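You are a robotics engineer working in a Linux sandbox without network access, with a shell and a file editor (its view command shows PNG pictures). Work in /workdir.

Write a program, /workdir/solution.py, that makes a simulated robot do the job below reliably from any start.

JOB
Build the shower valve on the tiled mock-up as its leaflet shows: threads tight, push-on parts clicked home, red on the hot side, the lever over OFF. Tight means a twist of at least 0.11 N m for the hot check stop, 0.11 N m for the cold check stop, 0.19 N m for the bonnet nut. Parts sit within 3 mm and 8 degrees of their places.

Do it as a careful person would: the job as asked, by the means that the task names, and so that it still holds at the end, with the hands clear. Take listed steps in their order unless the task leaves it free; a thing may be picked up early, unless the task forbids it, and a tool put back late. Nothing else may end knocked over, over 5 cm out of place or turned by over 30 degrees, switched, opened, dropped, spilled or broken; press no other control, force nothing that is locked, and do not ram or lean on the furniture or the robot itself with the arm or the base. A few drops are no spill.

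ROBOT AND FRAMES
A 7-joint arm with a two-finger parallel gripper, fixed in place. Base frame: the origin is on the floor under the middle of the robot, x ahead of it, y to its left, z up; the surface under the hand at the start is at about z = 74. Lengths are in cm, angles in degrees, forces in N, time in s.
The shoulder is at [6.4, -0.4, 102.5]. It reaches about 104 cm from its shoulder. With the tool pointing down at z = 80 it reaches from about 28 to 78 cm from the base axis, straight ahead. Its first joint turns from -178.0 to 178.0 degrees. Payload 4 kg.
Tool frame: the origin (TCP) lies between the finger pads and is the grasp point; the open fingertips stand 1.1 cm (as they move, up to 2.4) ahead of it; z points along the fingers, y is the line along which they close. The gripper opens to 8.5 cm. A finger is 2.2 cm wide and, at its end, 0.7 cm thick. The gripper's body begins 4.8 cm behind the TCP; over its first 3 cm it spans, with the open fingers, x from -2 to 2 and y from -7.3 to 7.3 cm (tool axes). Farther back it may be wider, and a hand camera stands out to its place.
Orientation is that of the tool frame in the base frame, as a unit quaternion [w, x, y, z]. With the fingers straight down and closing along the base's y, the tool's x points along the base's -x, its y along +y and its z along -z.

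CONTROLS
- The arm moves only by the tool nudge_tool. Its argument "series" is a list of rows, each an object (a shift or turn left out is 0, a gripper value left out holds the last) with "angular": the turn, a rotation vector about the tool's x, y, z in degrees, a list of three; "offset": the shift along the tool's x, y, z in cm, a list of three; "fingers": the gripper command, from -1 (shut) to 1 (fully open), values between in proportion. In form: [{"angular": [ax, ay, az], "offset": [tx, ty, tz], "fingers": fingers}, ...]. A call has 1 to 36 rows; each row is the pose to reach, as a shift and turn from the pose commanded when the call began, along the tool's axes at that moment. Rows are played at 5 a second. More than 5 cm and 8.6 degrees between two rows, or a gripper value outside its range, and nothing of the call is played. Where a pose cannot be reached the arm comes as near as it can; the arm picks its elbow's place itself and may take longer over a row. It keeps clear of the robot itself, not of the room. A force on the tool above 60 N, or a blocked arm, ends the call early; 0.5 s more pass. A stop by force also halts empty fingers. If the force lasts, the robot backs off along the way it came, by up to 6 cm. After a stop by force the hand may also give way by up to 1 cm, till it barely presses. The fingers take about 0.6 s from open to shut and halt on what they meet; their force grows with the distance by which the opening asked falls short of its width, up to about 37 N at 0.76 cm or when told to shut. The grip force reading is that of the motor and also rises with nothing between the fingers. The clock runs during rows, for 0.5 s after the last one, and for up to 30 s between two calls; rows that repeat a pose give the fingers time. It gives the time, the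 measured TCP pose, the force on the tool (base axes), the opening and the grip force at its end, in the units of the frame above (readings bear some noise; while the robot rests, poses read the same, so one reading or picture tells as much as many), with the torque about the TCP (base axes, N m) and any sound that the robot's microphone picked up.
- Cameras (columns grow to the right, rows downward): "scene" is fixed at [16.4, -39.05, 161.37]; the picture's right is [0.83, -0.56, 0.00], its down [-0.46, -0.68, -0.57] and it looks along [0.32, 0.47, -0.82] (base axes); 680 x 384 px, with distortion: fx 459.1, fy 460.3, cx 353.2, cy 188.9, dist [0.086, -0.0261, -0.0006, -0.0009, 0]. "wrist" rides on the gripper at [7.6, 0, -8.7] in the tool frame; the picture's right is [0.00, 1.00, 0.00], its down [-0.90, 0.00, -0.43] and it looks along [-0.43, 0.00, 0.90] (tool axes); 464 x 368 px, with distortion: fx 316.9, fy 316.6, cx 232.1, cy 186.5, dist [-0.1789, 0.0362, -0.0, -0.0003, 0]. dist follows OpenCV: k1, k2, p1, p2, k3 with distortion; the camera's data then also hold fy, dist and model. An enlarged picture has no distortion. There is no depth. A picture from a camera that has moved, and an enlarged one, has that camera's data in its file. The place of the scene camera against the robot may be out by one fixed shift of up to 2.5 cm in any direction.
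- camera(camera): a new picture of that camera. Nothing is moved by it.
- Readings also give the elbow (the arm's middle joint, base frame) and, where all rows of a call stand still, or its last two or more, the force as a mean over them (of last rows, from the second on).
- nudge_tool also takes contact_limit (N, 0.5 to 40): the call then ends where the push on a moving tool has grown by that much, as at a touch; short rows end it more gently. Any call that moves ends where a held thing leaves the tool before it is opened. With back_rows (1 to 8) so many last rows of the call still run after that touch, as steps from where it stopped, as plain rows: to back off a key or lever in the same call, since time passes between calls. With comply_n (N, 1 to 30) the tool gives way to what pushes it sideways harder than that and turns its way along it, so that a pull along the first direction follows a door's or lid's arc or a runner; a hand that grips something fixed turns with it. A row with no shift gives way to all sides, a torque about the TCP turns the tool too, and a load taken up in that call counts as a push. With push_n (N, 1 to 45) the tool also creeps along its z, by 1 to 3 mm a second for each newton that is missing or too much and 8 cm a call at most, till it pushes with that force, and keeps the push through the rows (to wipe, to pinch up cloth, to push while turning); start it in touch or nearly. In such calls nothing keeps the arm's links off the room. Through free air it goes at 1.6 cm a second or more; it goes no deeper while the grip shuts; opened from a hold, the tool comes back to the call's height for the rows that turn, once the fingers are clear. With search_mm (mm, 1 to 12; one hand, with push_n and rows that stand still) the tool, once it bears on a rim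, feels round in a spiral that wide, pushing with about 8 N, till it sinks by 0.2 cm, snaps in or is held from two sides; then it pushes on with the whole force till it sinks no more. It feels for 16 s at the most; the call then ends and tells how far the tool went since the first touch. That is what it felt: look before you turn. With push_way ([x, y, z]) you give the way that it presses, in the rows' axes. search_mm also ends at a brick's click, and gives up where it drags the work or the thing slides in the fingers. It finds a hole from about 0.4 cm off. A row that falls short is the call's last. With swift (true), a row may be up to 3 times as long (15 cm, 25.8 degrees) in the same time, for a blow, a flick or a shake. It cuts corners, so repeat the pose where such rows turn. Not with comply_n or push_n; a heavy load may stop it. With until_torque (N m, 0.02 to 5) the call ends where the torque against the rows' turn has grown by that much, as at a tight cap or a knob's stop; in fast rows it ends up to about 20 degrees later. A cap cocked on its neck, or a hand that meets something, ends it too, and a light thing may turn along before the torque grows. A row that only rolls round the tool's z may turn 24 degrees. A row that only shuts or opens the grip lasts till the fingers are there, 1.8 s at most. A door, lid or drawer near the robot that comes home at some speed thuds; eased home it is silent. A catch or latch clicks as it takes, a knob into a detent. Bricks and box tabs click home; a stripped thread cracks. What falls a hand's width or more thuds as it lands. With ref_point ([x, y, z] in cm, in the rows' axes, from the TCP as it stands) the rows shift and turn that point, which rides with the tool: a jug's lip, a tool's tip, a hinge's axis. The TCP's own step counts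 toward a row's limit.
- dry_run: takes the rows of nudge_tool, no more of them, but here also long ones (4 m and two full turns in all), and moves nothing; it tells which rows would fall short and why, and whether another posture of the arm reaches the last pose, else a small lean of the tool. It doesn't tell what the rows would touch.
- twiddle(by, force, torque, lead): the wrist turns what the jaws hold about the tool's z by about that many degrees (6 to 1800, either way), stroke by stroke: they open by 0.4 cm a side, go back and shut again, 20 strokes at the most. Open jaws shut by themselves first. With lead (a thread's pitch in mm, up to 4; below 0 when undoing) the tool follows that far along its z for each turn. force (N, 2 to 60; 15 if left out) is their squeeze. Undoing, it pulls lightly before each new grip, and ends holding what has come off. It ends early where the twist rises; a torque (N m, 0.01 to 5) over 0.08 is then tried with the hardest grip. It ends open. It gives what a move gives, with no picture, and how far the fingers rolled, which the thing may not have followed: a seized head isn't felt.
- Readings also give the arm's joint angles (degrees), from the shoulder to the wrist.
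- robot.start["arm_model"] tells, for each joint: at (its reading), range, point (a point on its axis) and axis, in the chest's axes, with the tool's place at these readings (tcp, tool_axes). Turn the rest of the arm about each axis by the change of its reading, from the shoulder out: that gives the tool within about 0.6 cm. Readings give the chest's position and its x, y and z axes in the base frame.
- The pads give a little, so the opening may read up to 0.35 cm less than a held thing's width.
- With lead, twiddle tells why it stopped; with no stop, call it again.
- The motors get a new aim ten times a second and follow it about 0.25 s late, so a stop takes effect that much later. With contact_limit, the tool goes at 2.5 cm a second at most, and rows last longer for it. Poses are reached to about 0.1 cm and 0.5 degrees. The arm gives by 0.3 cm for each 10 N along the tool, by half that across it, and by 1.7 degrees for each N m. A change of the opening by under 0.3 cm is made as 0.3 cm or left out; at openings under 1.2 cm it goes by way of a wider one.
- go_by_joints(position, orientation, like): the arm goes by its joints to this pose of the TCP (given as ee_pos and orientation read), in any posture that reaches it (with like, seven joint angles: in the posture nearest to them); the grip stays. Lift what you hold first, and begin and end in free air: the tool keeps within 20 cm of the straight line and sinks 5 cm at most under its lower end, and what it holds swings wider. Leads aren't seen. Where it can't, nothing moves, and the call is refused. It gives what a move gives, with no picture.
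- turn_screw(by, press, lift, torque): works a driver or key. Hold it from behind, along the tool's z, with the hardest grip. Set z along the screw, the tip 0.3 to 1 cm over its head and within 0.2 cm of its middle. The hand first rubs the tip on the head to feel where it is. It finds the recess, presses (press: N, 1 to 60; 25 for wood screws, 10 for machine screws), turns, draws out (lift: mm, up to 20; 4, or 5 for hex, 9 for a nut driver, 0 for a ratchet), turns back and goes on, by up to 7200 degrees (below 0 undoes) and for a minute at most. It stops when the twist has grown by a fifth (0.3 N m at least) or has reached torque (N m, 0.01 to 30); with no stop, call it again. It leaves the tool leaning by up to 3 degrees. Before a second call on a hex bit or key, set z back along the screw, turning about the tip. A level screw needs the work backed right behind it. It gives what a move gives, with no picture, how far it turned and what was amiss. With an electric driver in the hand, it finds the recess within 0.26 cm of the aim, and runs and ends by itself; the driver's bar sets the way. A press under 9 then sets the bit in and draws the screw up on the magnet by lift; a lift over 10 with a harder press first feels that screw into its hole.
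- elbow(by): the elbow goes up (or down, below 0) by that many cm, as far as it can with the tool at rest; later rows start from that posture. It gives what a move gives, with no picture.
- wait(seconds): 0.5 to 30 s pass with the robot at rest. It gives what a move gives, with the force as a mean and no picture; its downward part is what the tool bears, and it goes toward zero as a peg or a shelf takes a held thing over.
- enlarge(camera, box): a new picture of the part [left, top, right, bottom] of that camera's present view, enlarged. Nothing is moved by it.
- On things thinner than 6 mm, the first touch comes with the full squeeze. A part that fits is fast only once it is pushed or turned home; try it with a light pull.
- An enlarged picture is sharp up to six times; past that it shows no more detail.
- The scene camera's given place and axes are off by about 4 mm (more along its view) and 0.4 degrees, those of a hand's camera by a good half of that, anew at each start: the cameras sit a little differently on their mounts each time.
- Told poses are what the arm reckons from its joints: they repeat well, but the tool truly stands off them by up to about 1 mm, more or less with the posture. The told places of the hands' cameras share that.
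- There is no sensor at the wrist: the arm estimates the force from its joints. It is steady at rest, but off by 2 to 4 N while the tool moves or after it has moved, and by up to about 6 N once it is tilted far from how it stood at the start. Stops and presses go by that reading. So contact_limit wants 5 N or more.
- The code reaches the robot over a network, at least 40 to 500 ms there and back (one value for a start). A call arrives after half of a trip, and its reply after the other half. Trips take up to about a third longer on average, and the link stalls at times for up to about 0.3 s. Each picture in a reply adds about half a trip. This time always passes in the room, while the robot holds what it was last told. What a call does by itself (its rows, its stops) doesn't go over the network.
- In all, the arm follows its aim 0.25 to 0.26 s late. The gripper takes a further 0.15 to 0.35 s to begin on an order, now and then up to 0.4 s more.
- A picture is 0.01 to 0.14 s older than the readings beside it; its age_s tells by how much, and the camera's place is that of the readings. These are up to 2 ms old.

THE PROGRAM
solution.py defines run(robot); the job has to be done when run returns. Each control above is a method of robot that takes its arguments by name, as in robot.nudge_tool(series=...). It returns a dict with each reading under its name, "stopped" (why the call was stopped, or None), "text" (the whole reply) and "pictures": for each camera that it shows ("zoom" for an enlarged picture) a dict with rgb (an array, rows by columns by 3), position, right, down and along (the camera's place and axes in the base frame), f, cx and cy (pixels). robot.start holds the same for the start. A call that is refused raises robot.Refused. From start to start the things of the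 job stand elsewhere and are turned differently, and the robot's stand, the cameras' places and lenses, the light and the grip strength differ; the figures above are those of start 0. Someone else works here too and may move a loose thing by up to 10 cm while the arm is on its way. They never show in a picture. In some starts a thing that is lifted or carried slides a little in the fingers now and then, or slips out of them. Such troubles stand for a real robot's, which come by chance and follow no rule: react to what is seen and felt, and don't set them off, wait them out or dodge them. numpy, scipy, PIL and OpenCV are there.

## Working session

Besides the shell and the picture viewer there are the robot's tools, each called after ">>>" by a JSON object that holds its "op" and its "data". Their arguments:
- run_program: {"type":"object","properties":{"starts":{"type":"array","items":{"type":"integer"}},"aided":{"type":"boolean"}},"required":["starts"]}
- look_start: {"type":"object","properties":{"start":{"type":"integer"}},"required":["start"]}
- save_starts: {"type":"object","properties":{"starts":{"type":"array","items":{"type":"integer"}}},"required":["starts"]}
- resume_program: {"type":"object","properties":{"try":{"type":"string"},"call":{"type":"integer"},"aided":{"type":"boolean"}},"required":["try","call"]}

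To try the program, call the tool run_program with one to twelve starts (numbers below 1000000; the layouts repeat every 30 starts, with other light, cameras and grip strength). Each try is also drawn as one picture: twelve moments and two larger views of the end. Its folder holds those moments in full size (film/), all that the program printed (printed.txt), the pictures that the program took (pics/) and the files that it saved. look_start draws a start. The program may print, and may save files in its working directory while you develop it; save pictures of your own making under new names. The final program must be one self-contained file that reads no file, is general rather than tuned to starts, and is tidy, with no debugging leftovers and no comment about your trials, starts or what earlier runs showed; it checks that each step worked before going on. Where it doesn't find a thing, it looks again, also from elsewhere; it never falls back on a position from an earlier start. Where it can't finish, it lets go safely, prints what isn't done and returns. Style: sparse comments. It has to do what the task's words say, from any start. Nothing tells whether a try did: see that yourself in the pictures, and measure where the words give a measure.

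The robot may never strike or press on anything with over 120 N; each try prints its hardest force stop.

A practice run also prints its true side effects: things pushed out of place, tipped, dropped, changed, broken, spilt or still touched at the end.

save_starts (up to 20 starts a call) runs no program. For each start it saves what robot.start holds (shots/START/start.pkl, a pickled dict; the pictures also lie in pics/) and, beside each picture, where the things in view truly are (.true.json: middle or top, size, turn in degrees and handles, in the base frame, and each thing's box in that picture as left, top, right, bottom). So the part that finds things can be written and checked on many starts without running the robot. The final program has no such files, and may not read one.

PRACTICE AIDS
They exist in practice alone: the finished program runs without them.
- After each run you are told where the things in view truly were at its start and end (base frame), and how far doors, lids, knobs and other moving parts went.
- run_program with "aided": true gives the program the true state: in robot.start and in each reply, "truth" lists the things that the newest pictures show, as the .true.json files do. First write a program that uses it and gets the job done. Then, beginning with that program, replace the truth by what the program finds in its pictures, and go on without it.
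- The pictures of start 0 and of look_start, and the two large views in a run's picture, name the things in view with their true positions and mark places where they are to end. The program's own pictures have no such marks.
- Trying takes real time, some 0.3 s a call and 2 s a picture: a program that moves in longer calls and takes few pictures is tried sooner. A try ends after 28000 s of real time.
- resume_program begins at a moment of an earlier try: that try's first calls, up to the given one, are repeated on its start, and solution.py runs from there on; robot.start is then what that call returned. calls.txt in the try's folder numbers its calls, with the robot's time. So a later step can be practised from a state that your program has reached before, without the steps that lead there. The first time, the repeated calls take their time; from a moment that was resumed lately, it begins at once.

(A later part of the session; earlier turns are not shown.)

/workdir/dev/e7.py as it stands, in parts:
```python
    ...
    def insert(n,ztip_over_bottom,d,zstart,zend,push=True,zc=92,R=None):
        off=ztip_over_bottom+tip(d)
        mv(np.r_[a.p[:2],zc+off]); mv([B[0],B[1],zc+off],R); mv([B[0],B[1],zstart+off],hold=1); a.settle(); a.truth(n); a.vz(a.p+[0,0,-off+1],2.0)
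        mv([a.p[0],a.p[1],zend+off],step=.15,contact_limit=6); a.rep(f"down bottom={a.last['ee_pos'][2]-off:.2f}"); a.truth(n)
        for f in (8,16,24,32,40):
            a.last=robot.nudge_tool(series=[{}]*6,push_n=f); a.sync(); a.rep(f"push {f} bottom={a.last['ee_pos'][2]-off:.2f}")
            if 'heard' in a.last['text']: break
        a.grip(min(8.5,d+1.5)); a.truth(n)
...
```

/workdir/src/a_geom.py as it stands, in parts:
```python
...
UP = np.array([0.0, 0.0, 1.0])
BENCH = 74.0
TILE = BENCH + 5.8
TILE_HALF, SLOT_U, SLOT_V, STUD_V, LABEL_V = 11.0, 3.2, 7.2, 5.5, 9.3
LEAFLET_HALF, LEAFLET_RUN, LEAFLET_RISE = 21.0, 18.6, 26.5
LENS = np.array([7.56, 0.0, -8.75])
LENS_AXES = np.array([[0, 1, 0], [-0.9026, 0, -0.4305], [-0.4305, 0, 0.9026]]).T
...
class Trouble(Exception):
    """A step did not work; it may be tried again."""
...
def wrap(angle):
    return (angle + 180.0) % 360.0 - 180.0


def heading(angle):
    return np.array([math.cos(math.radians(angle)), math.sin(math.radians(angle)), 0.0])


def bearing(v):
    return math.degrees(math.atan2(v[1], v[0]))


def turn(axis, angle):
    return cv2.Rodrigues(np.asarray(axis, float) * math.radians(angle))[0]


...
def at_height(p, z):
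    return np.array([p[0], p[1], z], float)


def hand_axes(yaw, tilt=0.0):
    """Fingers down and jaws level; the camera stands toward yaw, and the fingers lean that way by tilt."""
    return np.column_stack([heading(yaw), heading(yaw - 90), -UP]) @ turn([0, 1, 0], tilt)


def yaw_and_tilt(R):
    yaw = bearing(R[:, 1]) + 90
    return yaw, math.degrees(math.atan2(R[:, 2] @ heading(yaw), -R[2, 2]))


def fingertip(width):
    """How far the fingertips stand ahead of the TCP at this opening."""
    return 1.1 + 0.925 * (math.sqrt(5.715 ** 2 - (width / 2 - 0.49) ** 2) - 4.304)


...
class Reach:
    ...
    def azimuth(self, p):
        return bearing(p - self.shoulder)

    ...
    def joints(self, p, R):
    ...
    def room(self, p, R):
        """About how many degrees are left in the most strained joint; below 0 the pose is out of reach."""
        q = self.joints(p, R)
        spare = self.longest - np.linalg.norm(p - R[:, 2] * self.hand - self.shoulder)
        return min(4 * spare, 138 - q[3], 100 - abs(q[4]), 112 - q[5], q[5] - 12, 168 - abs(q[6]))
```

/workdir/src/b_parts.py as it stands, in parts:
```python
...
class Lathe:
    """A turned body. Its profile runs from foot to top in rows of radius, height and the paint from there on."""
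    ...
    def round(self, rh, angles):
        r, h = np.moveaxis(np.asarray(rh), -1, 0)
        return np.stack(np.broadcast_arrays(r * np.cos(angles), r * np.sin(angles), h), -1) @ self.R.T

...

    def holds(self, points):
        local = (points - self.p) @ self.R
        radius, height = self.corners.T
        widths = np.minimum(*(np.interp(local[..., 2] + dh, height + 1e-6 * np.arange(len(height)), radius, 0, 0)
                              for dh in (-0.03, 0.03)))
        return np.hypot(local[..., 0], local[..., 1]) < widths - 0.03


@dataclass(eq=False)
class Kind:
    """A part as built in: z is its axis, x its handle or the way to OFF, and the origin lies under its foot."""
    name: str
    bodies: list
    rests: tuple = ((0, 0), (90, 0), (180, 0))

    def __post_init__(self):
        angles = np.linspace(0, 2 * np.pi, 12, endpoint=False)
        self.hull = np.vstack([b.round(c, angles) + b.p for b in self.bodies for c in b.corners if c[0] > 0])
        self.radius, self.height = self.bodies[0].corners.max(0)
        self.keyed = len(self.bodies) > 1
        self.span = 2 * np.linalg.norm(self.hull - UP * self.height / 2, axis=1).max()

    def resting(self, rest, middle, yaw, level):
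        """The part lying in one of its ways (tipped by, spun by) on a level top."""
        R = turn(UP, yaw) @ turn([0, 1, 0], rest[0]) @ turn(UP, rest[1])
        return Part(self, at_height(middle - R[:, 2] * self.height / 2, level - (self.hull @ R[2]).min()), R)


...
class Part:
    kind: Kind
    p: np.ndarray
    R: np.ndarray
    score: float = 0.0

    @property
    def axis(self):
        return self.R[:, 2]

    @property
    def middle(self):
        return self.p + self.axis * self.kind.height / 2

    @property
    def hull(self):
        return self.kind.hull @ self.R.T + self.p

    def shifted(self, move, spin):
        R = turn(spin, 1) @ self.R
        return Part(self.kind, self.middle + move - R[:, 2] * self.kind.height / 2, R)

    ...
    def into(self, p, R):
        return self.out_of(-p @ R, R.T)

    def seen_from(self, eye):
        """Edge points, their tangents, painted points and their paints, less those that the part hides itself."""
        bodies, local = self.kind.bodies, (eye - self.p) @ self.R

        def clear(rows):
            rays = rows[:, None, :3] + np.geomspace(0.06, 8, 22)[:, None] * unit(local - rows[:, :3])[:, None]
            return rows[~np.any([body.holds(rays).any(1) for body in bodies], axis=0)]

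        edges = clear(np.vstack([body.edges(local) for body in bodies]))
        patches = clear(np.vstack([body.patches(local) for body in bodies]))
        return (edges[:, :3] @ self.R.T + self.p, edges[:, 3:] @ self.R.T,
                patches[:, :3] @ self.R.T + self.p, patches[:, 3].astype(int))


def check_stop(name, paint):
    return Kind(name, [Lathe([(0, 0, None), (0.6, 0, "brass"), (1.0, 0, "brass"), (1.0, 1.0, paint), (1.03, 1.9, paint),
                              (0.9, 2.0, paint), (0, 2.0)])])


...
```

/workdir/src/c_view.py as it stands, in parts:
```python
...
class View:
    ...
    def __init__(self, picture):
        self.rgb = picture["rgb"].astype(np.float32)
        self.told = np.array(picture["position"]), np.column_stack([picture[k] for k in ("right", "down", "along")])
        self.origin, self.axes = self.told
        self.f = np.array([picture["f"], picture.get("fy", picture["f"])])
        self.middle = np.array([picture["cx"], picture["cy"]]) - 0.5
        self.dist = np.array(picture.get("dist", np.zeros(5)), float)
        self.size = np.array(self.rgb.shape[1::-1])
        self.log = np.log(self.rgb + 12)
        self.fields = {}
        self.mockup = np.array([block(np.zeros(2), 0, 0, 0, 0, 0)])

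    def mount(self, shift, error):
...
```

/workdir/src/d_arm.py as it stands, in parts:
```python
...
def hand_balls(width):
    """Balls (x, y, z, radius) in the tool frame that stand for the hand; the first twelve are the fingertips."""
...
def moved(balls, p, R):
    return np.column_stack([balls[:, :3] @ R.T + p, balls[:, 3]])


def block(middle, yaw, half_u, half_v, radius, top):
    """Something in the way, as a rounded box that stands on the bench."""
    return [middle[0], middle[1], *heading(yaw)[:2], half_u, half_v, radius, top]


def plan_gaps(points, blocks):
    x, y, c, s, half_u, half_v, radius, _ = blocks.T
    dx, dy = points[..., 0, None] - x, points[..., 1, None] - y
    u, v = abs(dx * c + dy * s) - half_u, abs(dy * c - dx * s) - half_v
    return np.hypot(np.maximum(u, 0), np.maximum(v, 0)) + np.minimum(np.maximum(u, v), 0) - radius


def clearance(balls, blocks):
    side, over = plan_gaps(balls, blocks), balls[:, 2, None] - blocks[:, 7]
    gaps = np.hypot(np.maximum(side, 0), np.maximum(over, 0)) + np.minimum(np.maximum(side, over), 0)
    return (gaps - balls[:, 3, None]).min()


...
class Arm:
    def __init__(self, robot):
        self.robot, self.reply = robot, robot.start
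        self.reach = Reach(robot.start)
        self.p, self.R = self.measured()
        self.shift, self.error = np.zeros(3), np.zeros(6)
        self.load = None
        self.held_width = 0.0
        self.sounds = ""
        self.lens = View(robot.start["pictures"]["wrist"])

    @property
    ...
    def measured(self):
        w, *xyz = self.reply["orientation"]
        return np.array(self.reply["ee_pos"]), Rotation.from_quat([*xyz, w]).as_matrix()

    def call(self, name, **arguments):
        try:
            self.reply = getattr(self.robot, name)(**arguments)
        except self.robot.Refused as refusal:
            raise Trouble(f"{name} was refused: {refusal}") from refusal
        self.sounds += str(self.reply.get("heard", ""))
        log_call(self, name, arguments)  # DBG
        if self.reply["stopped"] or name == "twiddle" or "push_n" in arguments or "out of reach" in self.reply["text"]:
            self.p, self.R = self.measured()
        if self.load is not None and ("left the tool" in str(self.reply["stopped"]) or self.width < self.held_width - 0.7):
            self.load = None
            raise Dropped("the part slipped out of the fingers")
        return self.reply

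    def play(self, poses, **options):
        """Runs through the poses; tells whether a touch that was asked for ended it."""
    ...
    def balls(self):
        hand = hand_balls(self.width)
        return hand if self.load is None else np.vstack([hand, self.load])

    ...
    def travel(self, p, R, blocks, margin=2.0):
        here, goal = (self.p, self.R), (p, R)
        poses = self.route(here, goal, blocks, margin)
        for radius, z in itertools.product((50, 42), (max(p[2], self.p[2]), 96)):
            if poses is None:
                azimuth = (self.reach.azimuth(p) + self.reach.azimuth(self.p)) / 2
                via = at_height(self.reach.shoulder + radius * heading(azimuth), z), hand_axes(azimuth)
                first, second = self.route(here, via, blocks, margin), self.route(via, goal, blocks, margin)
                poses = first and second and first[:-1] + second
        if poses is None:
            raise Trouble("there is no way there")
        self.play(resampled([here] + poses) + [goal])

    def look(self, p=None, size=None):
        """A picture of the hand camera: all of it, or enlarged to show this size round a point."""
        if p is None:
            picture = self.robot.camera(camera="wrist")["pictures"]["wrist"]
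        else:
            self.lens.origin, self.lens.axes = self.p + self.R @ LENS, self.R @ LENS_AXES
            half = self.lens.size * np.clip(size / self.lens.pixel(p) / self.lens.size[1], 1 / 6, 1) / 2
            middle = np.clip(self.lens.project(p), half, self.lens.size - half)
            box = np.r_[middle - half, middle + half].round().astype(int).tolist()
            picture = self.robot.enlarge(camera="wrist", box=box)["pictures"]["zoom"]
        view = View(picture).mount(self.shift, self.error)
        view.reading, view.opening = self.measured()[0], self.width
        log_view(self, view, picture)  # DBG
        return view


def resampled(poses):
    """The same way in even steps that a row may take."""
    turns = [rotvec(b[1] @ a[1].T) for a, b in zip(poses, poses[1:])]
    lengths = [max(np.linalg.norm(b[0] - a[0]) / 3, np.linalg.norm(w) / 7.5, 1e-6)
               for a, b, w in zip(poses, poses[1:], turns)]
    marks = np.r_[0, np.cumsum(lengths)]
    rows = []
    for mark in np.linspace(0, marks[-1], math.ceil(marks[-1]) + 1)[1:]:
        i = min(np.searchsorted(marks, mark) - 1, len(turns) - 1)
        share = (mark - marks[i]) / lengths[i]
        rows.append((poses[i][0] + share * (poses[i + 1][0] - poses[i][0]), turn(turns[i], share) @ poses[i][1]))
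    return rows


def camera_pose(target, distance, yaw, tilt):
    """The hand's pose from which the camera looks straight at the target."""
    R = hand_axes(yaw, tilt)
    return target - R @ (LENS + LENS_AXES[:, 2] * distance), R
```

```bash
cd /workdir; python3 - <<'EOF'
s = open('src/b_parts.py').read()
i = s.index('@dataclass(eq=False)\nclass Kind'); j = s.index('    def __post_init__')
s = s[:i] + '''@dataclass(eq=False)
class Kind:
    """A part as built in: z is its axis, x its handle or the way to OFF, and the origin lies under its foot."""
    name: str
    bodies: list
    width: float           # between the jaws
    grip: tuple            # the heights at which the jaws may take it
    floor: float           # the fingertips stay this far over its foot when it is set in
    entry: float           # its foot over the tile when it is set in
    home: float            # its foot over the tile at the end
    press: tuple           # the opening and the height with which the fingertips bear on it
    torque: float = 0.0    # for threads, in N m
    clicks: bool = False
    side: float = 0.0      # from the valve's middle toward HOT
    rests: tuple = ((0, 0), (90, 0), (180, 0))

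''' + s[j:]
s = s.replace('''    def seen_from(self, eye):''', '''    @property
    def blocks(self):
        """Rows of blocks that cover it, those of its main body first."""
        return np.array([row for body in self.kind.bodies for row in body.blocks(self.p, self.R)])

    def seen_from(self, eye):''')
s = s.replace('''    def holds(self, points):''', '''    def blocks(self, p, R):
        axis = R @ self.R[:, 2]
        flat = math.hypot(*axis[:2])
        for corner, run in zip(self.corners, self.runs):
            if run[1] > 0.35:
                radius, middle = corner[0] + max(run[0], 0), p + R @ self.p + axis * (corner[1] + run[1] / 2)
                top = middle[2] + abs(axis[2]) * (run[1] / 2 + 0.1) + flat * radius
                rounding = abs(axis[2]) * radius
                yield block(middle, bearing(axis), flat * (run[1] / 2 + 0.2), radius - rounding, rounding, top)

    def holds(self, points):''')
i = s.index('def check_stop')
s = s[:i] + '''def check_stop(name, paint, side):
    body = Lathe([(0, 0, None), (0.6, 0, "brass"), (1.0, 0, "brass"), (1.0, 1.0, paint), (1.03, 1.9, paint),
                  (0.9, 2.0, paint), (0, 2.0)])
    return Kind(name, [body], width=2.1, grip=(0.6, 1.9), floor=0.5, entry=-0.1, home=-0.6, press=(0, 2.0),
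                torque=0.18, side=side)


def dot(paint, y):
    return Lathe([(0.95, 0, paint), (0, 0)], (0, y, 2.0))


# Against the tile, in logarithms: red over green, green over blue, green; then how far each may be off.
PAINTS = {"red": (1.32, 0.19, -0.95, 0.4, 0.3, 0.8), "blue": (-0.26, -0.53, -0.45, 0.3, 0.35, 0.8),
          "orange": (0.88, 0.8, -0.55, 0.2, 0.4, 0.8), "brass": (0.54, 0.92, -0.5, 0.18, 0.4, 0.8),
          "white": (0.22, 0.06, 0.28, 0.13, 0.13, 0.36), "black": (0.25, 0.05, -1.15, 0.22, 0.22, 0.6),
          "chrome": (0.25, 0.15, -0.2, 0.4, 0.4, 1.2)}
HOT_STOP = check_stop("hot check stop", "red", STUD_V)
COLD_STOP = check_stop("cold check stop", "blue", -STUD_V)
CARTRIDGE = Kind(
    "mixer cartridge",
    [Lathe([(0, 0, "white"), (1.55, 0, "white"), (1.75, 0.2, "white"), (1.75, 0.72, "black"), (1.75, 0.88, "white"),
            (1.75, 1.82, "black"), (1.75, 1.98, "white"), (1.75, 4.5, "white"), (0.45, 4.5, "brass"),
            (0.45, 8.5, "brass"), (0, 8.5)])],
    width=3.5, grip=(2.2, 4.4), floor=1.6, entry=0.1, home=-1.8, press=(1.8, 4.5), clicks=True, rests=((90, 0), (0, 0)))
NUT = Kind(
    "bonnet nut",
    [Lathe([(0, 0, None), (2.05, 0, "brass"), (2.3, 0, "brass"), (2.3, 2.7, "brass"), (1.15, 2.7, None), (0, 2.7)])],
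    width=4.65, grip=(0.6, 2.6), floor=0.6, entry=0.85, home=0.4, press=(2.8, 2.7), torque=0.3)
RING = Kind(
    "scald limit ring",
    [Lathe([(0, 0, None), (0.6, 0, "orange"), (1.0, 0, "orange"), (1.02, 1.5, "orange"), (0.92, 1.6, "orange"),
            (0.6, 1.6, None), (0, 1.6)])],
    width=2.1, grip=(0.2, 1.5), floor=0.6, entry=2.7, home=2.7, press=(1.3, 1.6))
SLEEVE = Kind(
    "chrome sleeve",
    [Lathe([(0, 0, None), (2.45, 0, None), (2.65, 0, "chrome"), (2.65, 4.85, None), (2.5, 5.0, "chrome"),
            (1.2, 5.0, None), (0, 5.0)])],
    width=5.2, grip=(2.2, 4.8), floor=2.0, entry=-0.2, home=-0.2, press=(3.0, 5.0))
PLATE = Kind(
    "trim plate",
    [Lathe([(0, 0, None), (8.5, 0, None), (8.5, 0.4, None), (7.0, 2.0, None), (2.95, 2.0, None), (2.95, 3.3, None),
            (2.7, 3.3, None), (0, 3.3)]), dot("red", -5.0), dot("blue", 5.0)],
    width=5.85, grip=(2.1, 3.25), floor=2.2, entry=0.0, home=0.0, press=(7.0, 2.0), rests=((0, 0), (180, 0)))
SPLINE = Kind(
    "handle spline",
    [Lathe([(0, 0, "black"), (0.5, 0, "black"), (0.62, 0, "black"), (0.9, 0, "black"), (0.9, 2.05, "black"),
            (0.75, 2.2, "black"), (0, 2.2)])],
    width=1.8, grip=(0.3, 2.05), floor=0.1, entry=5.6, home=4.9, press=(0, 2.2), clicks=True,
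    rests=((90, 0), (0, 0), (180, 0)))
LEVER = Kind(
    "lever",
    [Lathe([(0, 0, None), (1.0, 0, "chrome"), (2.0, 0, "chrome"), (2.0, 3.3, None), (1.8, 3.6, "chrome"),
            (0.7, 3.6, None), (0, 3.6)]),
     Lathe([(0.65, 0, "chrome"), (0.65, 6.5, None), (0, 6.5)], (2.0, 0, 2.8), turn([0, 1, 0], 90))],
    width=4.0, grip=(0.8, 3.2), floor=0.8, entry=5.6, home=4.9, press=(1.6, 3.6), clicks=True,
    rests=((0, 0), (180, 0), (90, 80), (90, -80)))
CAP = Kind(
    "index cap",
    [Lathe([(0, 0, "white"), (0.55, 0, "white"), (0.55, 0.7, "white"), (1.1, 0.7, "white"), (1.1, 1.38, "white"),
            (0.98, 1.5, "white"), (0, 1.5)])],
    width=2.2, grip=(0.7, 1.4), floor=0.6, entry=8.2, home=7.8, press=(0, 1.5), clicks=True)
STEPS = [HOT_STOP, COLD_STOP, CARTRIDGE, NUT, RING, SLEEVE, PLATE, SPLINE, LEVER, CAP]
'''
open('src/b_parts.py', 'w').write(s)

s = open('src/d_arm.py').read()
s = s.replace('''def clearance(balls, blocks):
''', '''def clearances(balls, blocks):
    """The least gap to each block."""
''').replace("    return (gaps - balls[:, 3, None]).min()\n", "    return (gaps - balls[:, 3, None]).min(0)\n")
s = s.replace('''        self.sounds = ""
''', '''        self.sounds = ""
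        self.tile, self.mockup = np.zeros(3), np.array([block(np.zeros(2), 0, 0, 0, 0, 0)])
''')
s = s.replace('''self.sounds += str(self.reply.get("heard", ""))''', '''self.sounds += " ".join(line for line in self.reply["text"].splitlines() if line.startswith("heard"))''')
s = s.replace('''        view.reading, view.opening = self.measured()[0], self.width
''', '''        view.reading, view.opening, view.tile, view.mockup = self.measured()[0], self.width, self.tile, self.mockup
''')
s = s.replace('''        return hand if self.load is None else np.vstack([hand, self.load])''', '''        return hand if self.load is None else np.vstack([hand, np.pad(self.load.hull, ((0, 0), (0, 1)))])''')
s = s.replace('''        self.play(resampled([here] + poses) + [goal])
''', '''        self.play(resampled([here] + poses, 3 if self.load is None else 1.8) + [goal])
        if abs(self.reply["joint angles"][2]) > 25:
            self.call("elbow", by=30)

    def untangle(self):
        """Brings the arm into the posture that the plans count on."""
        wanted = self.reach.joints(self.p, self.R)
        if abs(wanted[0] - self.reply["joint angles"][0]) > 90:
            self.call("go_by_joints", position=self.reply["ee_pos"], orientation=self.reply["orientation"], like=wanted.tolist())
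            self.p, self.R = self.measured()
''')
s = s.replace("def resampled(poses):", "def resampled(poses, step):").replace("np.linalg.norm(b[0] - a[0]) / 3,", "np.linalg.norm(b[0] - a[0]) / step,")
open('src/d_arm.py', 'w').write(s)
s = open('src/a_geom.py').read()
s = s.replace("return min(4 * spare, 138 - q[3],", "return min(4 * spare, 2 * q[1] - 10, 138 - q[3],")
open('src/a_geom.py', 'w').write(s)
s = open('src/c_view.py').read()
s = s.replace('''        self.mockup = np.array([block(np.zeros(2), 0, 0, 0, 0, 0)])
''', '')
open('src/c_view.py', 'w').write(s)
EOF
cat > src/e_site.py <<'EOF'


# ---------------------------------------------------------------- the bench and plans on it

class Site:
    """What is known of the bench. The mock-up's axes: u toward the leaflet, v toward HOT."""

    def __init__(self, middle, yaw):
        self.middle, self.yaw = middle, yaw
        self.leaflet = None
        self.loose, self.built = {}, {}

    def at(self, u, v, z=BENCH):
        return at_height(self.middle + u * heading(self.yaw) + v * heading(self.yaw + 90), z)

    def seat(self, kind, foot):
        return Part(kind, self.at(0, kind.side, TILE + foot), turn(UP, self.yaw + 180))

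    @property
    def mockup(self):
        return np.array([block(self.middle, self.yaw, TILE_HALF, TILE_HALF, 0, TILE)])

    def blocks(self, but=None):
        foot, yaw = self.leaflet or (self.at(TILE_HALF + 2, 0), self.yaw)
        half = LEAFLET_HALF + (1.5 if self.leaflet else 8)
        rows = [block(foot + heading(yaw) * LEAFLET_RUN * (1 + share) / 2, yaw, LEAFLET_RUN * (1 - share) / 2 + 0.3, half, 0,
                      BENCH + LEAFLET_RISE * (share + 1 / 20)) for share in np.arange(20) / 20]
        rows += [*self.mockup, block(self.middle, self.yaw, 1, TILE_HALF + 2.2, 0, TILE - 1.5),
                 block(self.middle, 0, 0, 0, 2.1, TILE + 1.2), block(self.at(0, AREA_HOT + 30), self.yaw, 25, 30, 0, BENCH + 10)]
        parts = [part for part in (*self.loose.values(), *self.built.values()) if part.kind is not but]
        return np.vstack([rows] + [part.blocks for part in parts])

    def levels(self):
        plate = self.built.get(PLATE) or self.loose.get(PLATE)
        return [BENCH, TILE] + ([plate.p[2] + 2.0] if plate else [])

    def open_at(self, level, but):
        """A test for the places where a part could rest at this level."""
        blocks = self.blocks(but)
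        higher, under = blocks[blocks[:, 7] > level + 0.3], blocks[abs(blocks[:, 7] - level) <= 0.3]

        def test(points):
            coarse = points[::3, ::3]
            free = (plan_gaps(coarse, higher) > 0).all(-1) & ((level == BENCH) | (plan_gaps(coarse, under) < 0).any(-1))
            return free.repeat(3, 0).repeat(3, 1)[:points.shape[0], :points.shape[1]]

        return test


def strain(reach, p, R, balls, blocks, margin=1.2):
    """How awkward a pose of the hand is; infinite where it is out of reach or hits something."""
    room = reach.room(p, R)
    if room < 0:
        return math.inf
    balls = moved(balls, p, R)
    gaps = clearances(balls, blocks)
    if gaps.min() < 0.08 or (balls[:, 2] - balls[:, 3]).min() < BENCH + 0.1:
        return math.inf
    roll = wrap(yaw_and_tilt(R)[0] - reach.azimuth(p))
    return 0.004 * max(25 - room, 0) ** 2 + 2 * (np.maximum(1 - gaps / margin, 0) ** 2).sum() + 0.002 * abs(roll)


def vantage(reach, site, target, distance, along=None):
    """A pose of the open hand from which the camera sees the target: from above, or slanting along a way."""
    blocks, balls, poses = site.blocks(), hand_balls(8.5), []
    for yaw, tilt, extra in itertools.product(range(0, 360, 20), (-10, 0, 12, 25, 38, 50, 62), (0, 6)):
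        p, R = camera_pose(target, distance + extra, site.yaw + yaw, tilt)
        sight = R @ LENS_AXES[:, 2]
        line = np.pad(target - np.outer(np.linspace(3, distance, 20), sight), ((0, 0), (0, 1)))
        hidden = target[2] < TILE and clearances(line, site.mockup).min() < 1.5
        slant = math.degrees(math.acos(min(-sight[2], 1)))
        wish = abs(slant - 15) / 25 if along is None else 5 * abs(abs(sight @ along) - 0.6)
        poses.append((wish + 3 * hidden + extra / 10, p, R))
    best = (math.inf,)
    for cost, p, R in sorted(poses, key=lambda pose: pose[0]):
        if cost < best[0]:
            best = min(best, (cost + strain(reach, p, R, balls, blocks, 3), p, R), key=lambda pose: pose[0])
    if len(best) == 1:
        raise Trouble("there is no place to look from")
    return best[1:]


def hold(kind, R, limits):
    """The TCP in the part's axes for a hand turned by R in them, with the fingertips beyond each (normal, level)."""
    tip, heights = fingertip(kind.width), np.linspace(*kind.grip, 21)
    across, depth = (a.ravel() for a in np.meshgrid(np.linspace(-1.2, 1.2, 25), np.arange(-0.9, 1.6, 0.05)))
    places = UP * heights[10] - np.outer(across, R[:, 0]) - np.outer(tip - depth, R[:, 2])
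    line = (np.outer(heights, UP) - places[:, None]) @ R
    length = ((abs(line[..., 0]) < 1.05) & (line[..., 2] < tip - 0.05)).mean(1) * np.ptp(kind.grip)
    tips = places[:, None] + np.array([[1.1, 0, tip], [-1.1, 0, tip]]) @ R.T
    free = ((kind.hull @ R[:, 2]).min() - places @ R[:, 2] > -4.2) | (kind.keyed & (abs(R[2, 2]) > 0.6))
    for normal, level in limits:
        free &= (tips @ normal).min(1) >= level
    merit = np.where(free & (length > 0.25), np.minimum(length, 1.7) - 0.2 * abs(across) + 0.05 * depth, -math.inf)
    return places[merit.argmax()], merit.max()


def grasps(reach, site, part, goal):
    """Ways to take the part for a goal, the best first: the cost, the hand's pose and the part in the hand's axes."""
    kind, rows, known = part.kind, [], {}
    blocks = np.vstack([site.blocks(kind), part.blocks[len(list(kind.bodies[0].blocks(part.p, part.R))):]])
    balls = np.vstack([hand_balls(min(kind.width + 1.5, 8.5)), hand_balls(kind.width)])
    limits = [(part.R[2], (kind.hull @ part.R[2]).min() + 0.25), goal]
    yaws = range(0, 360, 10) if abs(part.axis[2]) > 0.9 else bearing(part.axis) + np.array([0, 180])
    for yaw, tilt in itertools.product(yaws, (0, 8, -8, 16, -16, 24, -24, 32, -32, 40, -40, 45, -45, 50, 55, 60)):
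        R = hand_axes(yaw, tilt)
        key = tuple((np.array([normal for normal, _ in limits]) @ part.R.T @ R).round(2).ravel())
        if key not in known:
            place, merit = hold(kind, part.R.T @ R, limits)
            known[key] = place @ part.R.T @ R, merit
        offset, merit = known[key]
        p = part.p + R @ offset
        if merit > -math.inf and reach.room(p + UP * 5, R) > 0:
            cost = strain(reach, p, R, balls, blocks) + abs(tilt) / 25 - merit
            if cost < math.inf:
                rows.append((cost, (p, R), part.into(p, R)))
    return sorted(rows, key=lambda row: row[0])


def setting(reach, site, held, goals, spins):
    """The best of these goals for the held part, each turned about the upright by the spins: the cost and the goal."""
    kind = held.kind
    blocks, balls, best = site.blocks(kind), hand_balls(min(kind.width + 1, 8.5)), (math.inf, None)
    for goal, spin in itertools.product(goals, spins):
        goal = goal.shifted(0, UP * spin)
        p, R = hand_for(held, goal)
        if abs(R[2, 1]) < 0.1 and R[2, 2] < -0.45 and reach.room(at_height(p, p[2] + 7), R) > 0:
            best = min(best, (strain(reach, p, R, balls, blocks) + abs(yaw_and_tilt(R)[1]) / 25, goal), key=lambda row: row[0])
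    return best


def hand_for(held, goal):
    R = goal.R @ held.R.T
    return goal.p - R @ held.p, R


def seating(reach, site, held):
    kind = held.kind
    return setting(reach, site, held, [site.seat(kind, kind.entry)], [0] if kind.keyed else range(0, 360, 15))


def staging(reach, site, held, rest):
    """The best free place on the bench to set the held part down in this way."""
    kind = held.kind
    spots = np.array([site.at(u, v) for u in range(-26, 9, 3) for v in range(-38, 33, 3)])
    gaps = np.minimum(plan_gaps(spots, site.blocks(kind)).min(1) - kind.span / 2, 7)
    costs = [abs(reach.radius(spot) - 55) / 10 + np.linalg.norm(spot - site.middle) / 20 - gap for spot, gap in zip(spots, gaps)]
    goals = [kind.resting(rest, spots[i], 0, BENCH) for i in np.argsort(costs)[:4] if gaps[i] > 1]
    return setting(reach, site, held, goals, range(0, 360, 20))


def plan_move(reach, site, part, direct=True):
    """How to take the part, and how to set it down on the bench first where it cannot go straight to its seat."""
    kind, tipped = part.kind, math.degrees(math.acos(np.clip(part.axis[2], -1, 1)))
    rest = (0, 0) if tipped < 135 else (90, 0)
    lowest = kind.resting(rest, np.zeros(3), 0, 0)
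    ways = [(rest, (lowest.R[2], 0.2 - lowest.p[2]))]
    if direct and tipped < 135:
        ways.insert(0, (None, (UP, kind.floor)))
    for rest, limit in ways:
        best, known = (math.inf,), {}
        for turned in (0, 180) if rest == (90, 0) else (0,):
            for cost, pose, held in grasps(reach, site, part, limit):
                if cost < best[0]:
                    key = tuple((held.R if kind.keyed else held.axis).round(2).ravel())
                    if key not in known:
                        known[key] = (staging(reach, site, held, rest) if rest else seating(reach, site, held))[0]
                    best = min(best, (cost + known[key], pose), key=lambda row: row[0])
        if len(best) > 1:
            return best[1], rest
    raise Trouble("the hand cannot take it where it lies")
EOF
sed -i 's/^LEAFLET_HALF, LEAFLET_RUN/AREA_HOT = 43.0\nLEAFLET_HALF, LEAFLET_RUN/' src/a_geom.py
```

```text
(no output)
```

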